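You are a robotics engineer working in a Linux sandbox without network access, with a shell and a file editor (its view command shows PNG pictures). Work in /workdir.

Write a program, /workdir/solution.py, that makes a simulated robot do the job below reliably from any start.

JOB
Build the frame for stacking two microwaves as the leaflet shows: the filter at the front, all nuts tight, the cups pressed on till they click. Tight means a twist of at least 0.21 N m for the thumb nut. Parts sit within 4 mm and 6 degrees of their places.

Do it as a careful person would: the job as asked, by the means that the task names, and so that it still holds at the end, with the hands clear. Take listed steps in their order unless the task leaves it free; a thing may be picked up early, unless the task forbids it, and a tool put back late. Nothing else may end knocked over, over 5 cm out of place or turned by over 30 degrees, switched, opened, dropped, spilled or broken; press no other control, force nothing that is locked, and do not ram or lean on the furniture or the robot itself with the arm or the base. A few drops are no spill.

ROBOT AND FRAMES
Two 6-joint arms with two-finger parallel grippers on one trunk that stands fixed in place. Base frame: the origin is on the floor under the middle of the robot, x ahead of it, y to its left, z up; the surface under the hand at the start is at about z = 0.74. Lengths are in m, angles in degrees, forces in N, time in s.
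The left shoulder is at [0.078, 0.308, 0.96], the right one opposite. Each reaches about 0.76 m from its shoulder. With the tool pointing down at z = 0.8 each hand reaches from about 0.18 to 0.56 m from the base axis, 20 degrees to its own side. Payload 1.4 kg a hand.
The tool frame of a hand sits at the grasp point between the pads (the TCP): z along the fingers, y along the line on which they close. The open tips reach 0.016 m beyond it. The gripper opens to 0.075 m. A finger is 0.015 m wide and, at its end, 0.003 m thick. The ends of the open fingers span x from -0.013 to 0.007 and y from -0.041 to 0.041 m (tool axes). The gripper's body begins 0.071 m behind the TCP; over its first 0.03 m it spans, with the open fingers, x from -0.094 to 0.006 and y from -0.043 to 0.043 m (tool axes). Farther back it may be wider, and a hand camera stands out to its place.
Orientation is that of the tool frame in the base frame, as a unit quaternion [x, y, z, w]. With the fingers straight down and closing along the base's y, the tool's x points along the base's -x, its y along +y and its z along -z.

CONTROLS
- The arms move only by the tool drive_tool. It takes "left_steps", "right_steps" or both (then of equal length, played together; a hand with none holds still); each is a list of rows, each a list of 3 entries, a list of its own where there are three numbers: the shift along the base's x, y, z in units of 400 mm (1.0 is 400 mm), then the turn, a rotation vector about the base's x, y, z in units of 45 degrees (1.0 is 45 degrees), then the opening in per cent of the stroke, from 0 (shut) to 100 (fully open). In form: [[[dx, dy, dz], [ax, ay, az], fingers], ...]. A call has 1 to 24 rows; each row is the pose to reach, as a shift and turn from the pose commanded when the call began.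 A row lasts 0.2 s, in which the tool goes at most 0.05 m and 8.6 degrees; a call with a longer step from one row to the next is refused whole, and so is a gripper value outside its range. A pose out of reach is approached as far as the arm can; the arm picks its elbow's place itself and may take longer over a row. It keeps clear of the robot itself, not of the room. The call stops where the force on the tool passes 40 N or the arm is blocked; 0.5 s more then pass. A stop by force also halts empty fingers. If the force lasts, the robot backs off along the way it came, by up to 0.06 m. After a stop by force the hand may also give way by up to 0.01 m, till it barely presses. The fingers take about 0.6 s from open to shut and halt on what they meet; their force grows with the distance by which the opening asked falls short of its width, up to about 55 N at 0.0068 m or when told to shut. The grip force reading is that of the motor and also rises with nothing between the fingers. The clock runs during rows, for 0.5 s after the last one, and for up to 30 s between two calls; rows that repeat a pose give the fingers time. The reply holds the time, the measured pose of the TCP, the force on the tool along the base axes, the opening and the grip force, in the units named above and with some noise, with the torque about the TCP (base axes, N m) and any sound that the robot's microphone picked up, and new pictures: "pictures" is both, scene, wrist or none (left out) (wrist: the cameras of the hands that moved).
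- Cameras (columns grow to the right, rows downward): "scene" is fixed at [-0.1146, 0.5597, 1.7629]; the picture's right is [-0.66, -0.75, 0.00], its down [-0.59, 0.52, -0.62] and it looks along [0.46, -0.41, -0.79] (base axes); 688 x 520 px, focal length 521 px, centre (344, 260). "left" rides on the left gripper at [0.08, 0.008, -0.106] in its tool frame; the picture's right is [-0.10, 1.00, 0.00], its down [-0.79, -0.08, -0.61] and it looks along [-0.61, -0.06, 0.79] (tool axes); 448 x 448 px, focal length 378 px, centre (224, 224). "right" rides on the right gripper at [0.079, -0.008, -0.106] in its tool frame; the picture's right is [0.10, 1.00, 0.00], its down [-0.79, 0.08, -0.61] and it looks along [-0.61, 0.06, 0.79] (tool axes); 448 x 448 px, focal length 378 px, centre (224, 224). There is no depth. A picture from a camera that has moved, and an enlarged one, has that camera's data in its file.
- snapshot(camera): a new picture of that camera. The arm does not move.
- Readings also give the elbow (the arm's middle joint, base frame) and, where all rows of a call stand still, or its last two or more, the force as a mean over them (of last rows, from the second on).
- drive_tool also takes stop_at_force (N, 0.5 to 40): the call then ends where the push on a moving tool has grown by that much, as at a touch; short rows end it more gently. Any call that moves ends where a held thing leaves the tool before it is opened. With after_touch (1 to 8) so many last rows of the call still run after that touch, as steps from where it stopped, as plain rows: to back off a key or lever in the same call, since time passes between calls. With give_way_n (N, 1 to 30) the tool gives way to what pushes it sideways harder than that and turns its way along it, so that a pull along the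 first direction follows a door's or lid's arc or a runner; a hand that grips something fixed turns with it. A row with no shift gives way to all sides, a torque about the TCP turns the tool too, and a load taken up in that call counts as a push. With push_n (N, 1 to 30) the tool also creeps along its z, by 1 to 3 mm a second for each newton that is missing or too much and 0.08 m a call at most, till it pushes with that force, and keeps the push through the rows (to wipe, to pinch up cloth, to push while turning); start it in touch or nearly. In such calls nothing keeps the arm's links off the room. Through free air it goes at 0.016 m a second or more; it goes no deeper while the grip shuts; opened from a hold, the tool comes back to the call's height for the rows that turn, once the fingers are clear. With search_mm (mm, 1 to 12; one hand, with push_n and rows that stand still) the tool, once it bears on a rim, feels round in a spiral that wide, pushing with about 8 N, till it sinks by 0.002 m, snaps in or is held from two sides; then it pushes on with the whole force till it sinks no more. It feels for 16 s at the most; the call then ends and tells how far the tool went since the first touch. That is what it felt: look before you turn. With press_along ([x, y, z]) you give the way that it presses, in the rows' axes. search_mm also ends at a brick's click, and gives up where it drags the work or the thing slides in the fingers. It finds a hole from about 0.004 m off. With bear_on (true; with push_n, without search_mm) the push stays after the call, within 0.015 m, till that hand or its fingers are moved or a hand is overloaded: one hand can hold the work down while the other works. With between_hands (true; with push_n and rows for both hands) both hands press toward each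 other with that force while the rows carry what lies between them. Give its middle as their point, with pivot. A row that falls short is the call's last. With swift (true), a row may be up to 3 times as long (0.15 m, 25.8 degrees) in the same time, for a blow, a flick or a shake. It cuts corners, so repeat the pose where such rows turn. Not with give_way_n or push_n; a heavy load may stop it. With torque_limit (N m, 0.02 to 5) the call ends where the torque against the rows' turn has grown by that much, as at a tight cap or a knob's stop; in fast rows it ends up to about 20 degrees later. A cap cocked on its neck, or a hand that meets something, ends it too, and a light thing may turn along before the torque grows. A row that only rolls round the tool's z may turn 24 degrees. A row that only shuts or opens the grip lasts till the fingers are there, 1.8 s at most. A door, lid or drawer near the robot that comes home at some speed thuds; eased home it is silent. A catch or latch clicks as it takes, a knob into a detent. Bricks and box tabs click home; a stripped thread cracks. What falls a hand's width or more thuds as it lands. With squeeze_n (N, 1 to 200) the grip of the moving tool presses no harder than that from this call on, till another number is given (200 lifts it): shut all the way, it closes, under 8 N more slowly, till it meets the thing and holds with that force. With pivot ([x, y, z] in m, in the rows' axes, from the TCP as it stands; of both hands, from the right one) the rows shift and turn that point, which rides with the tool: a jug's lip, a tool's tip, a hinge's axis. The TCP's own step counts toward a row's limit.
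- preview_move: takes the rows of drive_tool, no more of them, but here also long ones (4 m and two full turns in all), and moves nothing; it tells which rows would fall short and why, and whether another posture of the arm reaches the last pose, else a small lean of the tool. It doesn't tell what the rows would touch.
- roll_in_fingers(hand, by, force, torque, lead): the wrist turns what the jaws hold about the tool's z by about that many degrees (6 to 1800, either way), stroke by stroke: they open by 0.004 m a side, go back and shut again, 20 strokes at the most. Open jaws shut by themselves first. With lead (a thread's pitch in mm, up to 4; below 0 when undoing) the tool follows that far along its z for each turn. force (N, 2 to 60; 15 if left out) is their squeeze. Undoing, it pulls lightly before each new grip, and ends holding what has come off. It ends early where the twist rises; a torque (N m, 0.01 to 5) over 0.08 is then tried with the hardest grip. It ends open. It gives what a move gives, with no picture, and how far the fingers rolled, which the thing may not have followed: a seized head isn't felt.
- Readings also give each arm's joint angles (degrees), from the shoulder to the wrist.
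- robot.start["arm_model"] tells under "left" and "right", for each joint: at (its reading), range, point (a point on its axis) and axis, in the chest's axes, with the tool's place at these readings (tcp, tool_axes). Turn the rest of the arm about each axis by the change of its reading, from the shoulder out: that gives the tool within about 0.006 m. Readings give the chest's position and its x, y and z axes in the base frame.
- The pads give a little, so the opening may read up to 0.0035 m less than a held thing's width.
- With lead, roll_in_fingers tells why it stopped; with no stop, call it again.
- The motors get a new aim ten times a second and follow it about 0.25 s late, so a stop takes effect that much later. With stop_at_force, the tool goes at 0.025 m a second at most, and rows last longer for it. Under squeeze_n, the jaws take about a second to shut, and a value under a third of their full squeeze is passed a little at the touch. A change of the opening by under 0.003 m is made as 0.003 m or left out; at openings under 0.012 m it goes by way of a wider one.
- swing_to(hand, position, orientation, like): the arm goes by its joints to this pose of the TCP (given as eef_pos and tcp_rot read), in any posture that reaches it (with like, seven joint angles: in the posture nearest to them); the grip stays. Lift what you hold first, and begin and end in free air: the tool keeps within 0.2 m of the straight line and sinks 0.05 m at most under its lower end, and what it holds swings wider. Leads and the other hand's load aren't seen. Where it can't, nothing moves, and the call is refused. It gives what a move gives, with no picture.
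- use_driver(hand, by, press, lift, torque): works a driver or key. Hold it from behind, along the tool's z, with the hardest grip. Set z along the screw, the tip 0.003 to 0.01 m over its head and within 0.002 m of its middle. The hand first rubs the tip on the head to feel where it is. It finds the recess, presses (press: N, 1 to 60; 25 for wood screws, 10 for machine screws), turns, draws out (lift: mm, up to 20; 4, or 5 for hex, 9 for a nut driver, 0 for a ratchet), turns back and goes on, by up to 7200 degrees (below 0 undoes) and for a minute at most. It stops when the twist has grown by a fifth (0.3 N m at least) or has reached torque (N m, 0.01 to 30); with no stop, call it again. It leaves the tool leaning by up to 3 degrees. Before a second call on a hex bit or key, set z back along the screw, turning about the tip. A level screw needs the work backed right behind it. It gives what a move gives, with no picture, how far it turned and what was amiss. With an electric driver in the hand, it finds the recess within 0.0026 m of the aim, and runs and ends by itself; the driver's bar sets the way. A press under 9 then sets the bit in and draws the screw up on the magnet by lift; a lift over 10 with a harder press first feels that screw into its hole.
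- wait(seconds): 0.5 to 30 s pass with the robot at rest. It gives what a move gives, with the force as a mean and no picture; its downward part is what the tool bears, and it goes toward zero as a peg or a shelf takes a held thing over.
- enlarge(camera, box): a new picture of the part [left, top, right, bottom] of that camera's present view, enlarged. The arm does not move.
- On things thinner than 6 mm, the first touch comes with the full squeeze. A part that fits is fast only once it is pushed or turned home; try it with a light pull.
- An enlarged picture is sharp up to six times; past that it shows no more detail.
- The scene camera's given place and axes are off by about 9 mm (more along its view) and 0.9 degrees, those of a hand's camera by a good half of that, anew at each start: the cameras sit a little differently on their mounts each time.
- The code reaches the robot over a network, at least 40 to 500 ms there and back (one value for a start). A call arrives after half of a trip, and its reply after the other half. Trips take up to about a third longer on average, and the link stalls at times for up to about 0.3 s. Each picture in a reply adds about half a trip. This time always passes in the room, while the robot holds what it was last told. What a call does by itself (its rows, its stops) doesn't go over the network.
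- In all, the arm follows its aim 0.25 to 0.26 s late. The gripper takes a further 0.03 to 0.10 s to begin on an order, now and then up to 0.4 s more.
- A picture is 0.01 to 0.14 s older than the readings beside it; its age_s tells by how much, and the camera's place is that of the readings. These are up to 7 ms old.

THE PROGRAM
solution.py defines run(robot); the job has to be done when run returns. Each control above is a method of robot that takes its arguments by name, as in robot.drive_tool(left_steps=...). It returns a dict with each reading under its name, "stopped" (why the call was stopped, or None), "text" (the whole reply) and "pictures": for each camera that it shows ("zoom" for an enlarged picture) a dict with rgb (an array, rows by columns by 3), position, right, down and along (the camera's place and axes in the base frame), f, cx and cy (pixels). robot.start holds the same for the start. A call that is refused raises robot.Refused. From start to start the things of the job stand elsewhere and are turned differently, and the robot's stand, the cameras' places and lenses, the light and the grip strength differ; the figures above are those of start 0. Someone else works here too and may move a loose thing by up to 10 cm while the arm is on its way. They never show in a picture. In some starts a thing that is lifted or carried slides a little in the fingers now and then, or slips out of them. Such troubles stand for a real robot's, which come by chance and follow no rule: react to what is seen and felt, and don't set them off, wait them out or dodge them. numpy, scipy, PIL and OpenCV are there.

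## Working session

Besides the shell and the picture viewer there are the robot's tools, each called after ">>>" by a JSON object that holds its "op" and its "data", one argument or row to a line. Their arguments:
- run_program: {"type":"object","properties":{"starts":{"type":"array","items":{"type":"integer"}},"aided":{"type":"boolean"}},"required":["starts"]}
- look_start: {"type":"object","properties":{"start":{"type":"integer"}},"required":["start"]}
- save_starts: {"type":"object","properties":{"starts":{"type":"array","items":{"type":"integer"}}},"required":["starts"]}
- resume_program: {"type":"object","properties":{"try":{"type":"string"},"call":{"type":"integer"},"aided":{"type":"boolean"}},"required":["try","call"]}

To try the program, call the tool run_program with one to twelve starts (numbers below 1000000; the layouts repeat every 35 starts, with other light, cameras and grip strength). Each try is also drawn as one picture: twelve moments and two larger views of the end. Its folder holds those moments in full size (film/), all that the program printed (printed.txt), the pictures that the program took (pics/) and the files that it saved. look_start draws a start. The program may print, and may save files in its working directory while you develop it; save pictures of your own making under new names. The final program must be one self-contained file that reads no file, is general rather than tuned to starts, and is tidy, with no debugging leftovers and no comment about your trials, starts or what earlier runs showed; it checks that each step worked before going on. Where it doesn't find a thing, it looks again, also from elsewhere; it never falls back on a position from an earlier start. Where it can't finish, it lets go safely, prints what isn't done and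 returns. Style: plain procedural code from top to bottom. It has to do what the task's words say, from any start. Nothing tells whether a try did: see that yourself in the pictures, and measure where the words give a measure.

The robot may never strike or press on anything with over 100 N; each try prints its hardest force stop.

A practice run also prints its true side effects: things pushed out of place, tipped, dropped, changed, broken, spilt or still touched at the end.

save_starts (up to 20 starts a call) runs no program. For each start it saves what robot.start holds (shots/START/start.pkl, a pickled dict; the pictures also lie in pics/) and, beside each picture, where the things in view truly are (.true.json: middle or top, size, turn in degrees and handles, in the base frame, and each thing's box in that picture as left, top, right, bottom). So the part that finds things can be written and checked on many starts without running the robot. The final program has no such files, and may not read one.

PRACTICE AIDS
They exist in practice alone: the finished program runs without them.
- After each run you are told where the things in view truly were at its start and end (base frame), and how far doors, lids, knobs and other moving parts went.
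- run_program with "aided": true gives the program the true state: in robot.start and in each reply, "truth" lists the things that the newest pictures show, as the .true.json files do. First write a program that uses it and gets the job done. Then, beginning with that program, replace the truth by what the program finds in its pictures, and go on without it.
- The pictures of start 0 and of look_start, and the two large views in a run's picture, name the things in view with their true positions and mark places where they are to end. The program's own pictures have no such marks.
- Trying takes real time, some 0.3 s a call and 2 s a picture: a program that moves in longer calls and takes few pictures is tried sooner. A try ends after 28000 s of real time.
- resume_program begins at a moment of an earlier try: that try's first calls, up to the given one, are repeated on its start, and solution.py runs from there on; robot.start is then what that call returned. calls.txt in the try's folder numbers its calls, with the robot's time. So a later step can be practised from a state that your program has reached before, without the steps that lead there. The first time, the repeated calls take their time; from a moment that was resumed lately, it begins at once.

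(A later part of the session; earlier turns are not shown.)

```bash
cd /workdir; cat src/70_grasps.py src/80_handling.py
```

```text
# ---------------------------------------------------------------- choosing grasps

def grasps_of(kind, aims, yaws, bites, step=7.5, play=14):
    """Grasps that aim at some points (x, z) of a part, as (cost, width, opening, tool pose)."""
    form, grasps = SHAPE[kind], []
    for x, z in aims:
        for yaw, tilt, _ in block(yaws, np.arange(-180, 180, step), (0,)):
            aim = shift(x * MM, 0, z * MM) @ pointing(yaw, tilt)
            planes = placed(form['solids'][0], inverse(aim))
            entry = min(offset / normal for normal, offset in planes[:, 2:] if normal < -1e-6)
            width = np.ptp(moved(inverse(aim), form['corners'])[:, 1])
            cost = abs(x) / 60 + (0 if kind in ('nut', 'cup') else abs((yaw + 45) % 90 - 45) / 5)
            grasps += [(cost + 0.1 * rank ** 2, width, width + play * MM, aim @ shift(z=bite * MM - entry - FINGERTIP))
                       for rank, bite in enumerate(bites)]
    return grasps


FINGERTIP = 0.016
ROUND, SQUARE, OBLONG = range(0, 360, 15), range(0, 360, 90), (0, 180)
# For each kind: the usual grasps, then those kept for parts that are hard to get at.
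GRASPS = {
    'pillar': [grasps_of('pillar', [(0, 0)], ROUND, (30, 22, 15, 10)),
               grasps_of('pillar', [(0, 9), (0, 16)], ROUND, (22, 15, 10), 4)],
    'nut': [grasps_of('nut', [(0, 2)], ROUND, (12, 9, 7)), grasps_of('nut', [(0, 4)], ROUND, (16, 12, 8), 4, 10)],
    'cup': [grasps_of('cup', [(0, 0)], ROUND, (14, 12, 10)), grasps_of('cup', [(0, 4)], ROUND, (22, 16, 11), 4, 10)],
    'stop': [grasps_of('stop', [(0, 13)], ROUND, (20, 15, 11, 8)),
             grasps_of('stop', [(0, 2), (0, 16), (0, 19)], ROUND, (15, 11, 8), 4)],
    'rail': [grasps_of('rail', [(13, 0)], OBLONG, (17, 12, 9))],
    **{kind: [grasps_of(kind, [(0, 14)], OBLONG, (22, 17), play=27)] for kind in PANELS},
}
GRASPS['filter'].append(grasps_of('filter', [(x, 14) for x in range(-160, 161, 40)], OBLONG, (13,), play=15))
SQUEEZE = {'pillar': 30, 'nut': 20, 'cup': 4, 'stop': 25, 'rail': 55, **dict.fromkeys(PANELS, 55)}
# The turns that leave a part as it is.
TWINS = {kind: [turn(2, yaw) for yaw in yaws] for kind, yaws in dict(
    pillar=SQUARE, nut=ROUND, cup=ROUND, stop=OBLONG, rail=(0,), **dict.fromkeys(PANELS, OBLONG)).items()}
TWINS['pillar'] += [twin @ turn(0, 180) for twin in TWINS['pillar']]
# How high a part is lifted over its place before it goes down.
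RISE = {'pillar': 0.095, 'rail': 0.055, 'nut': 0.04, 'cup': 0.035, 'stop': 0.035, **dict.fromkeys(PANELS, 0.075)}


def standoff(tool):
    """The pose from which a grasp is looked at and approached."""
    return shift(z=0.02) @ tool @ shift(z=-0.045)


def leanings(kind, pose, most, level):
    """A pose with the cost nil, and for a panel those that it can be leant into about some level, with their costs."""
    hinge = shift(z=level)
    leans = range(-most, most + 1, 3) if kind in PANELS and abs(pose[2, 2]) > 0.7 else (0,)
    return [(abs(lean) / 4, pose @ hinge @ turn(0, lean) @ inverse(hinge)) for lean in leans]


def effort(hand, tool, rise, slack=0.0):
    """How awkward it is for an arm to hold this pose and to rise from it."""
    steepness = math.acos(min(1.0, max(-1.0, -tool[2, 2]))) / DEG
    room = joint_room(hand, solve(hand, tool)) + 3 * slack if steepness < 75 else 0
    if room > 3.5:
        room = min(room, joint_room(hand, solve(hand, shift(z=rise) @ tool)) + 3 * slack)
    return (steepness / 40) ** 2 + (6 / room) ** 2 if room > 3.5 else math.inf


def best_pose(hand, choices, grasp, opening, scene, rise, limit=math.inf, slack=0.0):
    """Of some (cost, pose) of a part, the cheapest that the hand can hold it in; (limit, None) if none is under the limit."""
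    best, balls = (limit, None), tool_balls(opening) - (0, 0, 0, 2 * MM * slack)
    rated = [(cost + effort(hand, pose @ grasp, rise, slack), pose) for cost, pose in choices if cost < limit]
    for cost, pose in sorted(rated, key=lambda entry: entry[0]):
        if cost >= best[0] - 0.05:
            break
        room = math.inf
        for tool in (pose @ grasp, shift(z=rise) @ pose @ grasp, standoff(pose @ grasp)):
            if room > MM:
                q = solve(hand, tool)
                room = min(room, clearance(hand, q, scene, balls)) if joint_room(hand, q) > 0 else 0
        if room > MM and cost + (2.5 * MM / room) ** 2 < best[0]:
            best = cost + (2.5 * MM / room) ** 2, pose
    return best


def goal_choices(name, place):
    """The poses in which a part may go to its place on the plate; a long one is best not swung round."""
    kind = BODY[name]['kind']
    twins = [where('plate') @ place @ twin for twin in TWINS[kind]]
    return [(cost + angle_between(twin, where(name)) / (20 if kind in PANELS else 900), pose)
            for twin in twins for cost, pose in leanings(kind, twin, 15, -0.022)]


def relay_choices(name, place):
    """Poses in which a small part may be put down on the plate to be taken anew, the more like its place the better."""
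    kind, side = BODY[name]['kind'], np.sign(place[1, 3])
    choices = []
    for number, rest in enumerate(RESTS[kind][:{'stop': 3, 'cup': 1}.get(kind, 2)]):
        for yaw in range(0, 360, 30):
            for twin in TWINS[kind][:2] if not number or kind == 'stop' else TWINS[kind][::1 + (kind == 'nut')]:
                turned = turn(2, yaw) @ rest @ twin
                if number:
                    cost = 6 + (-abs(turned[0, 2]) if kind == 'pillar' else turned[0, 2] - 0.5 * side * turned[1, 2])
                else:
                    cost = min(angle_between(turned, other) for other in TWINS[kind]) / 45
                choices += [(cost + more, where('plate') @ shift(x, side * y, 3 * MM) @ turned)
                            for more, x, y in ((0, 0.03, 0.08), (0.5, 0.0, -0.08), (0.3, -0.02, 0.13))]
    return [(cost, pose) for cost, pose in choices
            if all(other == name or np.linalg.norm((where(other) - pose)[:2, 3]) > 0.06 for other in things() if other != 'plate')]


def choose_grasp(name, hands, ends, coming=()):
    """The hand, its pose, the part's pose and width in it and the opening, for the best grasp that also serves one of the ends."""
    kind, pose = BODY[name]['kind'], where(name)
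    floor = np.clip(moved(pose, SHAPE[kind]['corners'])[:, 2].min() - TABLE, 0, 0.008)
    starts, best = leanings(kind, pose, 48, 0.014), (math.inf, None)
    for tier, hand in [(tier, hand) for tier in range(len(GRASPS[kind])) for hand in hands]:
        if tier and best[0] < 8:
            break
        scene = bundle(fixtures(hand, [name], floor) + list(coming))
        grasps = [(tier + cost + angle_between(pose @ grasp, where(hand)) / 300, width, opening, grasp)
                  for cost, width, opening, grasp in GRASPS[kind][tier] if (pose @ grasp)[2, 2] < -0.2]
        least = [cost + min(more + effort(hand, start @ grasp, 0.05) for more, start in starts) for cost, *_, grasp in grasps]
        for index in np.argsort(least):
            cost, width, opening, grasp = grasps[index]
            if least[index] >= best[0]:
                break
            first, start = best_pose(hand, starts, grasp, opening, scene, 0.05, best[0] - cost)
            if start is not None:
                last, end = best_pose(hand, ends, grasp, width + 0.008, scene, RISE[kind], best[0] - cost - first)
                if end is not None:
                    best = cost + first + last, (hand, start @ grasp, inverse(grasp), width, opening)
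    dbg_log('grasp', name, len(ends), '%.1f' % best[0], best[1] and (best[1][0], 'steep %.0f' % (math.acos(-best[1][1][2, 2]) / DEG), round(best[1][3] / MM), 'lean %.0f' % angle_between(best[1][1] @ best[1][2], pose), (best[1][2][:3, 3] / MM).round(), solve(best[1][0], best[1][1]).round()))  #dbg
    return best[1]


# ---------------------------------------------------------------- picking up and putting down

def built():
    return [name for name in things() if BODY[name]['parent'] == 'plate']


def follow_plate(view):
    """Notices when the plate, with all that is on it, is not quite where it is expected."""
    best = match(view, 'plate', riders=built())
    for push in (spread(3, 3, 0.5, 0.05, 0.05, 0.5), spread(15, 15, 0.5, 0.05, 0.05, 3)):
        if not best or best['support'] > 0.72:
            return
        loosen('plate', push)
        fit = match(view, 'plate', riders=built())
        dbg_log('FOLLOW %.2f' % best['support'], fit and '%.2f n %d' % (fit['support'], fit['count']), fit and fmt(untwist(inverse(inverse(where(view['camera'])) @ where('plate')) @ fit['pose'])))  #dbg
        if fit and fit['support'] > max(0.72, best['support'] + 0.15) and fit['count'] > 80:
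            blur = np.linalg.inv(np.eye(6) + fit['information'] @ spread(0.7, 0.7, 0.7, 0.15, 0.15, 0.15))
            return fuse('plate', view['camera'], fit['pose'], blur @ fit['information'], blur @ fit['pull'])
        loosen('plate', -push)


def register(view):
    """Ties a picture to the plate and to what is built on it."""
    follow_plate(view)
    sight(view, 'plate', support=0.7)
    for name in built():
        sight(view, name, support=0.65)


def nearest(kind, point, reach=math.inf):
    """The loose part of a kind that is nearest to a point, those on the same side first; or None."""
    distances = {name: np.linalg.norm((where(name)[:3, 3] - point) * (1, 2, 0)) for name in loose(kind)}
    return min((name for name in distances if distances[name] < reach), key=distances.get, default=None)


def inspect(view, name):
    """Fits a loose part anew from a close view; gives the name that it then has."""
    kind, pose = BODY[name]['kind'], where(name)
    if kind not in COLOUR or pose[2, 3] > TABLE + 0.045:
        register(view)
        if track(view, name, [spread(0.1, 0.1, 0.1, 0.1, 0.1, 0.1), spread(3, 3, 3, 3, 1, 1)]) is False:
            raise lost(name, 'is not where it was')
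        return name
    share, seen = colour_share(view, name, pose)
    if seen < 0.75 and (share > 0.6 or seen < 0.1):
        register(view)
        sight(view, name)
        return name
    forget(name)
    register(view)
    review(view)
    name = nearest(kind, pose[:3, 3], 0.06)
    if not name:
        MISSED[kind] = pose
        raise Setback('a %s is not where it was' % kind)
    return name


def look_near(robot, point, distance, more_yaw, name=None):
    """A picture of a point by the hand on its side, or None."""
    hand = 'left' if point[1] > 0 else 'right'
    park(robot, OTHER[hand])
    return look_from_shoulder(robot, hand, point, distance, name, more_yaw)


def ends_of(name):
    """The points of a long part that go into or over something, in the room."""
    return moved(where(name), np.array(FIT[BODY[name]['kind']][0]) * MM * (1, 1, 0))


def look_over(robot, name):
    """Measures both ends of a loose long part, from aslant; True if it is there."""
    pose, found = where(name), []
    lengthwise = BODY[name]['kind'] in PANELS and abs(pose[0, 0]) > 0.7
    for point, s in zip(ends_of(name), (1, -1)):
        view = look_near(robot, point * 0.7 + pose[:3, 3] * 0.3, 0.3, 55 * s * lengthwise, name)
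        if view:
            register(view)
            found.append(sight(view, name))
    return any(found) and False not in found


def move(robot, hand, tool):
    """Goes to a tool pose through free air, with the other hand out of the way if need be."""
    q = solve(hand, tool)
    if q is None or not go(robot, hand, q):
        park(robot, OTHER[hand])
        if q is None or not go(robot, hand, q):
            raise Setback('the %s hand finds no way' % hand)


def withdraw(robot, hand, height):
    """Lifts the tool straight up as far as it can, up to a height."""
    for share in (1, 0.85, 0.7, 0.5, 0.3):
        goal = shift(z=height * share) @ where(hand)
        if joint_room(hand, solve(hand, goal)) > -1:
            return glide(robot, hand, goal, 0.012)


def in_tool_axes(inside, cov):
    """A held part's covariance in its own axes from one in the tool's axes, about the point between the fingertips."""
    carry = adjoint(inverse(inside) @ shift(z=0.008))
    return carry @ cov @ carry.T


def aim_at(robot, name, place, hands, relay):
    """Brings a hand before a part, and looks at it till the choice of a grasp holds; gives its name and that choice."""
    kind, hand = BODY[name]['kind'], None
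    for attempt in range(6):
        choice = None
        for ends, able in [(goal_choices, hands)] * (not relay) + [(relay_choices, SIDE)] * (kind in COLOUR):
            for some in ([hand] if hand in able else []), [other for other in able if other != hand]:
                choice = choice or some and choose_grasp(name, some, ends(name, place))
        if choice:
            hand, before = choice[0], standoff(choice[1])
            off = max(np.abs(miss(hand, before, (0, 0, 0))).max() / 0.01, angle_between(where(hand), before) / 6)
            if attempt and off < 1 + attempt:
                return name, choice
            park(robot, OTHER[hand])
            want_opening(hand, choice[4])
            move(robot, hand, before)
            name = inspect(snapshot(robot, hand), name)
        elif attempt < 2:
            view = look_near(robot, where(name)[:3, 3], 0.22, 40 - 80 * attempt, name)
            name = inspect(view, name) if view else name
        else:
            break
    raise Setback('a %s is out of reach' % kind)


def pick(robot, name, place, hands, relay=False):
    """Takes up a part with a grasp that serves its place, or else a relay; gives the hand that holds it."""
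    name, (hand, tool, inside, width, opening) = aim_at(robot, name, place, hands, relay)
    kind, arm = BODY[name]['kind'], ARM[hand]
    want_opening(hand, opening)
    glide(robot, hand, between(tool, standoff(tool), 0.8), 0.01)
    glide(robot, hand, shift(z=0.002) @ tool @ shift(z=-0.015), 0.008, 0)
    glide(robot, hand, tool, 0.006)
    hover(robot, hand, tool, [(0, 0, FINGERTIP)], (3 if kind in PANELS else 1.8) * MM, 2, -tool[:3, 2])
    if np.abs(miss(hand, tool, (0, 0, FINGERTIP))).max() > 7 * MM:
        arm['margin'] += 1.5 * MM * (not arm['synced'])
        glide(robot, hand, standoff(tool), 0.01)
        raise Setback('the fingers do not get round a %s' % kind)
    set_grip(robot, hand, 0, 2, squeeze_n=SQUEEZE[kind])
    dbg_log('closed', name, '%.1f of %.1f' % (ARM[hand]['opening'] / MM, width / MM), ARM[hand]['squeeze'], fmt(untwist(inverse(tool) @ where(hand))))  #dbg
    if not max(0.72 * width - 1.5 * MM, 1.2 * MM) < arm['opening'] < width + 5 * MM:
        set_grip(robot, hand, opening, 1)
        glide(robot, hand, standoff(tool), 0.01)
        raise lost(name, 'is not between the fingers')
    inside = twist(untwist(inverse(where(hand)) @ tool) * (1, 0, 1, 0, 1, 0)) @ inside
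    unsure = spread(1.5, 1, 1.2, 3, 3, 5) if kind in COLOUR else spread(3, 0.5, 3, 1, 2, 0.5)
    put_body(name, kind, hand, inside, in_tool_axes(inside, unsure))
    arm.update(held=name, taken=where(hand))
    withdraw(robot, hand, max(0.06, RISE[kind]))
    dbg_log('lifted', (ARM[hand]['read'] - ARM[hand]['command'])[:3, 3] / MM, miss(hand, shift(z=max(0.06, RISE[kind])) @ tool, (0, 0, 0)) / MM, ARM[hand]['force'])  #dbg
    measure_held(robot, hand)
    return hand


def edge_on(view, name, fit):
    """What is left of a panel's fit when it is seen from above: only the plane through the eye and its top edge."""
    top, along = np.array([0, 0, 0.024]), np.array([1.0, 0, 0])
    ray = (inverse(fit['pose'])[:3, 3] - top) * (0, 1, 1)
    across = np.cross(along, ray)
    free = np.array([[*along, 0, 0, 0], [*ray, 0, 0, 0], [*np.cross(top, along), *along], [*np.cross(top, across), *across]])
    blur = np.linalg.inv(np.eye(6) + fit['information'] @ free.T @ free * 10)
    return dict(fit, information=blur @ fit['information'], pull=blur @ fit['pull'], surprise=0.0)


def track(view, name, shifts, support=0.5):
    """Measures a body that may have shifted by one of some covariances, the least first; as sight does otherwise."""
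    fits = []
    for rank, cov in enumerate(shifts):
        loosen(name, cov)
        fit = match(view, name)
        loosen(name, -cov)
        if fit and BODY[name]['kind'] in PANELS and view['camera'].split()[0] == BODY[name]['parent']:
            fit = edge_on(view, name, fit)
        if fit and fit['surprise'] < 5:
            fits.append((fit['support'] - 0.002 * fit['surprise'] ** 2 - 0.05 * rank, rank, fit))
        if not fit or fits and max(fits)[0] > 0.9 - 0.05 * rank:
            break
    if not fits:
        dbg_sight(view, name, fit, False)  #dbg
        return fit and False
    _, rank, fit = max(fits)
    dbg_sight(view, name, dict(fit, note='rank %d' % rank), fit['support'] > support)  #dbg
    if fit['support'] > support:
        loosen(name, shifts[rank])
        fuse(name, view['camera'], fit['pose'], fit['information'], fit['pull'])
    return bool(fit['support'] > support)


def measure_held(robot, hand, view=None):
    """Makes sure that the hand still has its part, and measures it in a picture, by default the hand's own."""
    name = ARM[hand]['held']
    kind = BODY[name]['kind']
    view = view or snapshot(robot, hand)
    if ARM[hand]['opening'] < 1.2 * MM:
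        raise lost(name, 'slipped out of the fingers')
    register(view)
    scale = np.array([1, 0.3, 1, 1, 3, 1] if kind in COLOUR else [1, 0.1, 1, 0.2, 0.7, 0.05])
    shifts = [in_tool_axes(BODY[name]['pose'], spread(*scale * mm)) for mm in (0.2, 2, 6)]
    if track(view, name, shifts, 0.3 if kind == 'cup' else 0.5) is False and kind in COLOUR:
        raise Setback('the %s in the hand cannot be made out' % kind)


def release(robot, hand, parent):
    """Lets go of a part that is borne by something else, and draws back; gives its name."""
    arm = ARM[hand]
    name = arm['held']
    attach(name, parent)
    arm['held'] = None
    relax(robot, hand)
    set_grip(robot, hand, arm['opening'] + 0.012, 1)
    loosen(name, spread(1.5, 1.5, 3, 2, 2, 3) if BODY[name]['kind'] in COLOUR else spread(1.5, 1, 5, 2, 0.7, 0.3))
    withdraw(robot, hand, 0.06)
    return name


def reachable_end(hand, choices):
    """Of some (cost, pose) for the held part, the best one, in the plate's frame; or None."""
    name = ARM[hand]['held']
    scene = bundle(fixtures(hand, floor=0.0))
    end = best_pose(hand, choices, inverse(BODY[name]['pose']), ARM[hand]['opening'] + 0.006, scene,
                    RISE[BODY[name]['kind']], slack=1.0)[1]
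    return None if end is None else inverse(where('plate')) @ end


def tool_for(hand, end, height):
    """The tool pose that holds the part at a height over an end given in the plate's frame."""
    return shift(z=height) @ where('plate') @ end @ inverse(BODY[ARM[hand]['held']]['pose'])


def set_down(robot, hand, place):
    """Puts the held part on a free spot of the plate if it is small and there is one, else back where it was taken."""
    name = ARM[hand]['held']
    kind = BODY[name]['kind']
    end = reachable_end(hand, relay_choices(name, place)) if kind in COLOUR else None
    if end is None:
        end = inverse(where('plate')) @ ARM[hand]['taken'] @ BODY[name]['pose']
    move(robot, hand, tool_for(hand, end, RISE[kind]))
    register(snapshot(robot, hand))
    glide(robot, hand, tool_for(hand, end, 0.015), 0.008)
    hover(robot, hand, tool_for(hand, end, 0.012), [(0, 0, 0)], (3 if kind in COLOUR else 1) * MM, 3)
    sink(robot, hand, 0.013 + miss(hand, tool_for(hand, end, 0.008), (0, 0, 0))[2])
    name = release(robot, hand, None)
    inspect(snapshot(robot, hand), name)
```

```bash
cd /workdir; cat src/85_fitting.py src/87_nuts.py src/88_cups.py
```

```text
# ---------------------------------------------------------------- fitting a part to its place

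# For each kind: the points that must meet their counterparts, how deep they go in, and how near they must be.
FIT = {
    'pillar': ([(0, 0, -25)], 8, 0.8), 'rail': ([(-130, 0, -5), (130, 0, -5)], 30, 1.0),
    'short vent': ([(-115, 0, -24), (115, 0, -24)], 50, 1.1), 'long vent': ([(-215, 0, -24), (215, 0, -24)], 50, 1.3),
    'filter': ([(-215, 0, -24), (215, 0, -24)], 50, 1.3),
    'nut': ([(0, 0, -7)], 12.5, 0.6), 'cup': ([(0, 0, -9)], 6, 0.7), 'stop': ([(0, 0, -24.5)], 9, 0.6),
}
SPIRAL = np.linspace(0.1, 1, 21)
SHUT_TIP = np.array([-MM, 0, FINGERTIP])


def on_plate(name):
    return inverse(where('plate')) @ where(name)


def twin_of(name, place):
    """The one of a place's equivalent poses that a part is nearest to."""
    own = on_plate(name)
    return min((place @ twin for twin in TWINS[BODY[name]['kind']]), key=lambda pose: angle_between(pose, own))


def key_points(name, place):
    """A part's key points in its own frame, whichever way round it goes to its place."""
    return moved(inverse(twin_of(name, place)) @ place, np.array(FIT[BODY[name]['kind']][0]) * MM)


def offsets(name, place):
    """How far a part's key points are from their places, in the plate's axes."""
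    points = key_points(name, place)
    return moved(on_plate(name), points) - moved(twin_of(name, place), points)


def is_seated(name, place):
    askew = 15 if BODY[name]['kind'] == 'nut' else 5.5
    return np.abs(offsets(name, place)).max() < 3.5 * MM and angle_between(on_plate(name), twin_of(name, place)) < askew


def rub(robot, hand, middle, point, radius, force):
    """Feels round a tool pose in a spiral and back to it, while a point of the tool bears down with a force."""
    tools = [shift(radius * t * math.cos(18 * t), radius * t * math.sin(18 * t)) @ middle for t in SPIRAL] + [middle]
    forces = [(-0.4 * math.sin(18 * t), 0.4 * math.cos(18 * t), -1) for t in SPIRAL] + [-UP]
    extras = [bearing(hand, point, force * np.array(way)) for way in forces]
    send(robot, hand, commands(hand, postures_for(hand, tools), 1.0, extras), 1)


def sway(robot, hand, low, high):
    """Pushes a panel into the groove that has taken its lower end, and feels sideways for the other groove."""
    x, y, _ = low - high
    pivot = shift(*low) @ turn(2, math.atan2(y, x) / DEG)
    tools = [pivot @ shift(2 * MM * min(1, 3 * t)) @ turn(2, 1.1 * t * math.sin(5 * math.pi * t)) @ turn(1, -0.6 * t)
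             @ inverse(pivot) @ where(hand) for t in SPIRAL]
    extras = [bearing(hand, (0, 0, 0), 1.5 * min(1, 3 * t) * pivot[:3, 0]) for t in SPIRAL]
    send(robot, hand, commands(hand, postures_for(hand, tools), 1.0, extras), 1)


def as_built(kind, place):
    """A place, but for a panel moved to where the grooves of its two pillars really are."""
    if kind not in PANELS:
        return place
    grooves = []
    for end in moved(place, np.array(FIT[kind][0]) * MM):
        stud = shift(*np.sign(end[:2]) * (0.13, 0.23), 0.028)
        pillar = min((name for name in things() if BODY[name]['kind'] == 'pillar'),
                     key=lambda name: np.linalg.norm((on_plate(name) - stud)[:3, 3]))
        grooves.append(moved(inverse(place) @ on_plate(pillar) @ inverse(twin_of(pillar, stud)), (*end[:2], 0.053)))
    x, y, _ = grooves[1] - grooves[0]
    return place @ shift(*np.mean(grooves, axis=0)[:2]) @ turn(2, math.atan2(y, x) / DEG)


def heights(robot, hand, place):
    """How high the held part's key points are over their places; a long part is looked at by the other hand."""
    name = ARM[hand]['held']
    if BODY[name]['kind'] not in COLOUR:
        measure_held(robot, hand, snapshot(robot, OTHER[hand]))
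    dbg_log('at', (offsets(name, place) / MM).round(1).tolist(), ARM[hand]['force'])  #dbg
    return offsets(name, place)[:, 2]


def held_points(hand, place):
    """The held part's key points in the tool's frame."""
    name = ARM[hand]['held']
    return moved(BODY[name]['pose'], key_points(name, place))


def bring_over(robot, hand, place, end):
    """Brings the held part to just above where it meets its place; gives the end that it is aimed at."""
    kind = BODY[ARM[hand]['held']]['kind']
    _, depth, near = FIT[kind]
    send(robot, hand, commands(hand, postures_for(hand, line(where(hand), tool_for(hand, end, (depth + 20) * MM), 0.01) + [
        tool_for(hand, end, (depth + height) * MM) for height in (17, 14, 11)]), 1.0), 1)
    measure_held(robot, hand)
    heights(robot, hand, place)
    aim = as_built(kind, place) @ inverse(place) @ end
    hover(robot, hand, tool_for(hand, aim, (depth + 3) * MM), held_points(hand, place), near * MM)
    return aim


def lower_in(robot, hand, place, end):
    """Lets the held part into its place by a few millimetres, feeling for it if need be; True if that worked."""
    name = ARM[hand]['held']
    kind = BODY[name]['kind']
    depth = FIT[kind][1] * MM
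    enough = min(4 * MM, depth / 2)
    for _ in range(3):
        aim = bring_over(robot, hand, place, end)
        sink(robot, hand, offsets(name, place)[:, 2].max() - depth + 6 * MM)
        for radius in (2 * MM, 4 * MM, 0):
            levels = heights(robot, hand, place) - depth
            if -enough - MM / 2 < levels.max() < -1.5 * MM:
                sink(robot, hand, 4 * MM)
                levels = heights(robot, hand, place) - depth
            if levels.max() < -enough:
                return True
            points = held_points(hand, place)
            if radius and kind in PANELS and np.ptp(levels) > 3 * MM:
                sway(robot, hand, *moved(where(hand), points[np.argsort(levels)]))
            elif radius:
                rub(robot, hand, tool_for(hand, aim, depth), points.mean(axis=0), radius, 1.0 if kind in PANELS else 2.5)
    return False


def settle(robot, hand, place, end):
    """Takes a part that has found its way in down to its seat."""
    for radius in (1 * MM, 2 * MM, 3 * MM):
        if heights(robot, hand, place).max() < 2.5 * MM:
            break
        rub(robot, hand, tool_for(hand, end, 0), held_points(hand, place).mean(axis=0), radius, 2.5)


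def check_seat(view, name, place):
    """Measures a part that has been let go; True if it is in its place."""
    register(view)
    found = track(view, name, [spread(0.1, 0.1, 0.1, 0.1, 0.1, 0.1), spread(2, 2, 8, 3, 2, 2)])
    dbg_log('SEATED?', name, found, (offsets(name, place) / MM).round(1).tolist(), angle_between(on_plate(name), twin_of(name, place)))  #dbg
    return found and is_seated(name, place)


def accept(name, place, seated):
    """Counts a part as built in if it is seated, and else as loose."""
    if not seated:
        attach(name, None)
        raise Setback('a %s does not sit in its place' % BODY[name]['kind'])
    assume(name, 'plate', twin_of(name, place), spread(1, 1, 0.3, 1, 0.3, 3))


def fit_small(robot, hand, place, end):
    name = ARM[hand]['held']
    kind = BODY[name]['kind']
    move(robot, hand, tool_for(hand, end, RISE[kind]))
    measure_held(robot, hand)
    if not lower_in(robot, hand, place, end):
        withdraw(robot, hand, RISE[kind])
        raise Setback('a %s does not go in' % kind)
    sink(robot, hand, offsets(name, place)[0, 2] + 3 * MM)
    settle(robot, hand, place, end)
    release(robot, hand, 'plate')
    accept(name, place, check_seat(snapshot(robot, hand), name, place))
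    return name


def watch_ends(robot, hand):
    """Lets the other hand measure both ends of a held long part; it stays to watch the nearer one."""
    name, observer = ARM[hand]['held'], OTHER[hand]
    shoulder = np.array([0.06, 0.3 * SIDE[observer], 0.96])
    for point in sorted(ends_of(name), key=lambda point: -np.linalg.norm(point - shoulder)):
        view = look_from_shoulder(robot, observer, point * 0.8 + where(name)[:3, 3] * 0.2 - (0, 0, 0.02), 0.27, name)
        if view:
            measure_held(robot, hand, view)


def pressing_pose(hand, name, spot):
    """The tool pose in which the shut fingertips bear best from above on a spot of a part."""
    point = shift(*moved(where(name), spot))
    choices = [(0.0, point @ pointing(yaw, tilt)) for yaw in range(-90, 91, 15) for tilt in range(-20, 56, 5)]
    pose = best_pose(hand, choices, shift(*-SHUT_TIP) @ shift(z=-5 * MM), 0.0, bundle(fixtures(hand, [name], 0.0)), 0.03)[1]
    if pose is None:
        raise Setback('a %s is out of reach' % BODY[name]['kind'])
    return pose @ shift(*-SHUT_TIP)


def touch(robot, hand, name, spot):
    """Sets the shut fingertips down on a spot of a part; gives the tool's pose there."""
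    set_grip(robot, hand, 0, squeeze_n=30)
    move(robot, hand, shift(z=0.035) @ pressing_pose(hand, name, spot))
    register(snapshot(robot, hand))
    tool = pressing_pose(hand, name, spot)
    glide(robot, hand, shift(z=0.012) @ tool, 0.006)
    hover(robot, hand, shift(z=0.01) @ tool, [SHUT_TIP], 2 * MM, 3)
    sink(robot, hand, miss(hand, tool, SHUT_TIP)[2] + 4 * MM)
    return tool


def tamp(robot, name, place):
    """Presses down the higher end of a panel that is stuck aslant in its grooves; True if it is then seated."""
    end = key_points(name, place)[np.argmax(offsets(name, place)[:, 2])]
    spot = end * (0.75, 0, -1)
    hand = 'left' if moved(where(name), spot)[1] > 0 else 'right'
    park(robot, OTHER[hand])
    touch(robot, hand, name, spot)
    for force in (3, 5, 5, 7, 7, 9):
        press(robot, hand, SHUT_TIP, -force * UP)
        if moved(inverse(where('plate')) @ where(hand), SHUT_TIP)[2] < 0.054:
            break
    relax(robot, hand)
    withdraw(robot, hand, 0.06)
    put_body(name, BODY[name]['kind'], 'plate', twin_of(name, place), spread(1.2, 0.7, 1, 0.7, 0.2, 0.2))
    view = look_near(robot, moved(where(name), spot), 0.25, 0, name)
    return view and check_seat(view, name, place)


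def fit_long(robot, hand, place, end):
    name = ARM[hand]['held']
    kind = BODY[name]['kind']
    depth = FIT[kind][1] * MM
    move(robot, hand, tool_for(hand, end, RISE[kind]))
    measure_held(robot, hand)
    watch_ends(robot, hand)
    if not lower_in(robot, hand, place, end):
        withdraw(robot, hand, RISE[kind] - depth)
        raise Setback('a %s does not go in' % kind)
    lean = math.acos(min(1.0, abs(end[2, 2])))
    height = max(0.0, depth - 6 * MM - 1.5 * MM / max(lean, 1e-3))
    glide(robot, hand, tool_for(hand, end, height - 3 * MM), 0.004)
    if not height:
        settle(robot, hand, place, end)
    release(robot, hand, 'plate')
    put_body(name, kind, 'plate', twin_of(name, place), spread(1.2, 0.7, 1, 0.7, 0.2, 0.2))
    for pillar in things():
        if BODY[pillar]['kind'] == 'pillar':
            loosen(pillar, spread(0.4, 0.4, 0, 0, 0, 1))
    seated = check_seat(snapshot(robot, OTHER[hand]), name, place)
    for _ in range(2):
        if not seated and kind in PANELS and (np.abs(offsets(name, place)) < (0.005, 0.005, 0.045)).all():
            seated = tamp(robot, name, place)
    accept(name, place, seated)
    return name


def all_known(kind):
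    return sum(BODY[name]['kind'] == kind for name in things()) >= sum(step[0] == kind for step in STEPS)


def find(robot, kind, place):
    """The loose part of a kind that is nearest to a place; looks for those that are missing."""
    point = (where('plate') @ place)[:3, 3]
    if kind not in COLOUR:
        return find_long(robot, kind, place)
    if kind in MISSED:
        spot = (*MISSED.pop(kind)[:2, 3], TABLE + 0.02)
        for distance, more_yaw in ((0.3, 0), (0.4, 50), (0.4, -50)):
            view = not all_known(kind) and look_near(robot, spot, distance, more_yaw)
            if view:
                register(view)
                review(view)
    for scatter in (0.03, 0.06):
        if not nearest(kind, point, math.inf if all_known(kind) else 0.9):
            for hand in sorted(SIDE, key=lambda hand: -SIDE[hand] * place[1, 3]):
                if any(all_known(kind) or nearest(kind, point, 0.9) for _ in views_of_table(robot, hand, scatter)):
                    break
    name = nearest(kind, point)
    if not name:
        raise Setback('no %s is to be found' % kind)
    return name


def find_long(robot, kind, place):
    usual = where('plate') @ place @ shift(y=-0.1 * np.sign((inverse(place)[:3, 3])[1]))
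    name = None if kind in MISSED else nearest(kind, usual[:3, 3], 0.6)
    near = MISSED.pop(kind, usual)
    for attempt in range(3):
        name = name or search_long(robot, kind, near if attempt < 2 else usual, (0.2, 0.15, 40))
        if name and look_over(robot, name):
            return name
        if name:
            near = where(name)
            forget(name)
        name = None
    raise Setback('no %s is to be found' % kind)


# ---------------------------------------------------------------- running a nut down

PITCH = 1.25 * MM
NUT_OPENING = 0.05


def on_nut(centre, yaw, tilt):
    """The tool pose that pinches the rim of an upright nut."""
    return shift(*centre) @ shift(z=2.5 * MM) @ pointing(yaw, tilt) @ shift(3 * MM, 0, 5 * MM - FINGERTIP)


def plan_strokes(hand, name, centre):
    """The tilt of the tool, and the first and last yaw, of the longest clockwise stroke round a nut."""
    scene, balls = bundle(fixtures(hand, [name], 0.0)), tool_balls(NUT_OPENING)
    facing = math.atan2(centre[1] - 0.3 * SIDE[hand], centre[0] - 0.06) / DEG
    best = (0, 0, [])
    for tilt in range(0, 46, 5):
        yaws = []
        for yaw in facing + np.arange(120, -121, -7.5):
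            low, high = (solve(hand, on_nut(centre + (0, 0, z), yaw, tilt)) for z in (0, 0.015))
            free = min(joint_room(hand, low), joint_room(hand, high)) > 5 and clearance(hand, low, scene, balls) > 0
            yaws = yaws + [yaw] if free else []
            spare = max(0, len(yaws) - 23)
            some = yaws[spare // 2:][:23]
            best = max(best, (len(some) + 0.01 * spare - abs(tilt - 15) / 8, tilt, some))
    _, tilt, yaws = best
    if len(yaws) < 7:
        raise Setback('a nut is out of reach')
    return tilt, yaws[0], yaws[-1]


def stroke(robot, hand, centre, tilt, start, stop, opening, **options):
    """Sets the grip, then swings the tool round a nut from one yaw to another."""
    want_opening(hand, opening)
    yaws = np.linspace(start, stop, int(abs(stop - start) / 21) + 2)[1:]
    postures = postures_for(hand, [on_nut(centre, yaw, tilt) for yaw in yaws])
    if send(robot, hand, [ARM[hand]['command']] + commands(hand, postures, 3.0), 1, swift=True, **options)['stopped']:
        raise Setback('the hand is stopped at a nut')


def twist_home(robot, hand, centre, tilt, start, stop, idle):
    """Turns a nut on in small steps with a firm grip; gives whether it is then tight, and the yaw reached."""
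    set_grip(robot, hand, 0, 1, squeeze_n=42)
    twists = [0.0]
    for yaw in np.arange(start - 4, max(stop, start - 60), -4):
        send(robot, hand, commands(hand, postures_for(hand, [on_nut(centre, yaw, tilt)]), 1.0), 2)
        twists.append(ARM[hand]['twist'] - idle)
        if twists[-1] > 0.37 or min(twists[-2:]) > 0.3:
            break
    dbg_log('twists', '%.2f' % idle, np.round(twists, 2), ARM[hand]['opening'] / MM, ARM[hand]['squeeze'])  #dbg
    return ARM[hand]['opening'] > 0.02 and (twists[-1] > 0.37 or sorted(twists)[-2] > 0.28), yaw


def tighten(robot, hand, name, place):
    """Runs a nut down its thread, with a grip so light that it slips at the seat, and then twists it tight."""
    seat = (where('plate') @ place)[:3, 3]
    tilt, start, stop = plan_strokes(hand, name, seat)
    dbg_log('strokes', tilt, start - stop)  #dbg
    advance = PITCH * (start - stop) / 360
    height, trim, idle = offsets(name, place)[0, 2], np.zeros(3), []
    want_opening(hand, NUT_OPENING)
    move(robot, hand, on_nut(seat + (0, 0, 0.03), start, tilt))
    glide(robot, hand, on_nut(seat + (0, 0, height + 2 * MM), start, tilt), 0.005)
    for number in range(int(0.014 / advance)):
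        if number % 5 == 0:
            view = snapshot(robot, hand)
            register(view)
            if track(view, name, [spread(0.3, 0.3, 3, 1, 1, 0)]) and abs(offsets(name, place)[0, 2] - height) > 2.2 * MM:
                height = offsets(name, place)[0, 2]
            seat = (where('plate') @ place)[:3, 3]
        centre = seat + (0, 0, max(height, 0))
        off = miss(hand, on_nut(centre, start, tilt), (0, 0, FINGERTIP))
        trim = np.clip(trim - 0.4 * off * (number > 0), -6 * MM, 6 * MM)
        if np.abs(off).max() > 3 * MM:
            hover(robot, hand, on_nut(centre, start, tilt), [(0, 0, FINGERTIP)], 1.5 * MM, 2)
        stroke(robot, hand, centre - (0, 0, 1.5 * MM), tilt, start, stop, 0, squeeze_n=12)
        dbg_log('stroke', number, '%.1f' % (height / MM), (off / MM).round(1), '%.1f' % (ARM[hand]['opening'] / MM), ARM[hand]['squeeze'], ARM[hand]['twist'], ARM[hand]['force'])  #dbg
        idle.append(ARM[hand]['twist'])
        height -= advance
        stroke(robot, hand, centre + trim - (0, 0, advance * (height > 0)), tilt, stop, start, NUT_OPENING)
        if height < -0.4 * MM:
            tight, yaw = twist_home(robot, hand, seat, tilt, start, stop, np.clip(np.median(idle), 0, 0.15))
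            relax(robot, hand)
            stroke(robot, hand, seat + trim, tilt, yaw, start, NUT_OPENING)
            if tight:
                return withdraw(robot, hand, 0.04)
    withdraw(robot, hand, 0.04)
    raise Setback('a nut does not get tight')


# ---------------------------------------------------------------- pressing a cup on

def press_on(robot, hand, name, place):
    """Presses a cup that stands on its peg, with the fingertips in its hollow, harder and harder till it clicks."""
    tool = touch(robot, hand, name, (0, 0, 1.5 * MM))
    SOUNDS.clear()
    for force in (6, 13, 18, 21, 24, 27, 30, 33):
        reply = press(robot, hand, SHUT_TIP, -force * UP)
        dbg_log('press', force, (miss(hand, tool, SHUT_TIP) / MM).round(1), ARM[hand]['force'])  #dbg
        if SOUNDS or reply['stopped'] or np.abs(miss(hand, tool, SHUT_TIP)).max() > 9 * MM:
            break
    relax(robot, hand)
    withdraw(robot, hand, 0.05)
    if not any(word in sound for sound in SOUNDS for word in ('snap', 'click')):
        raise Setback('a cup does not click')
```

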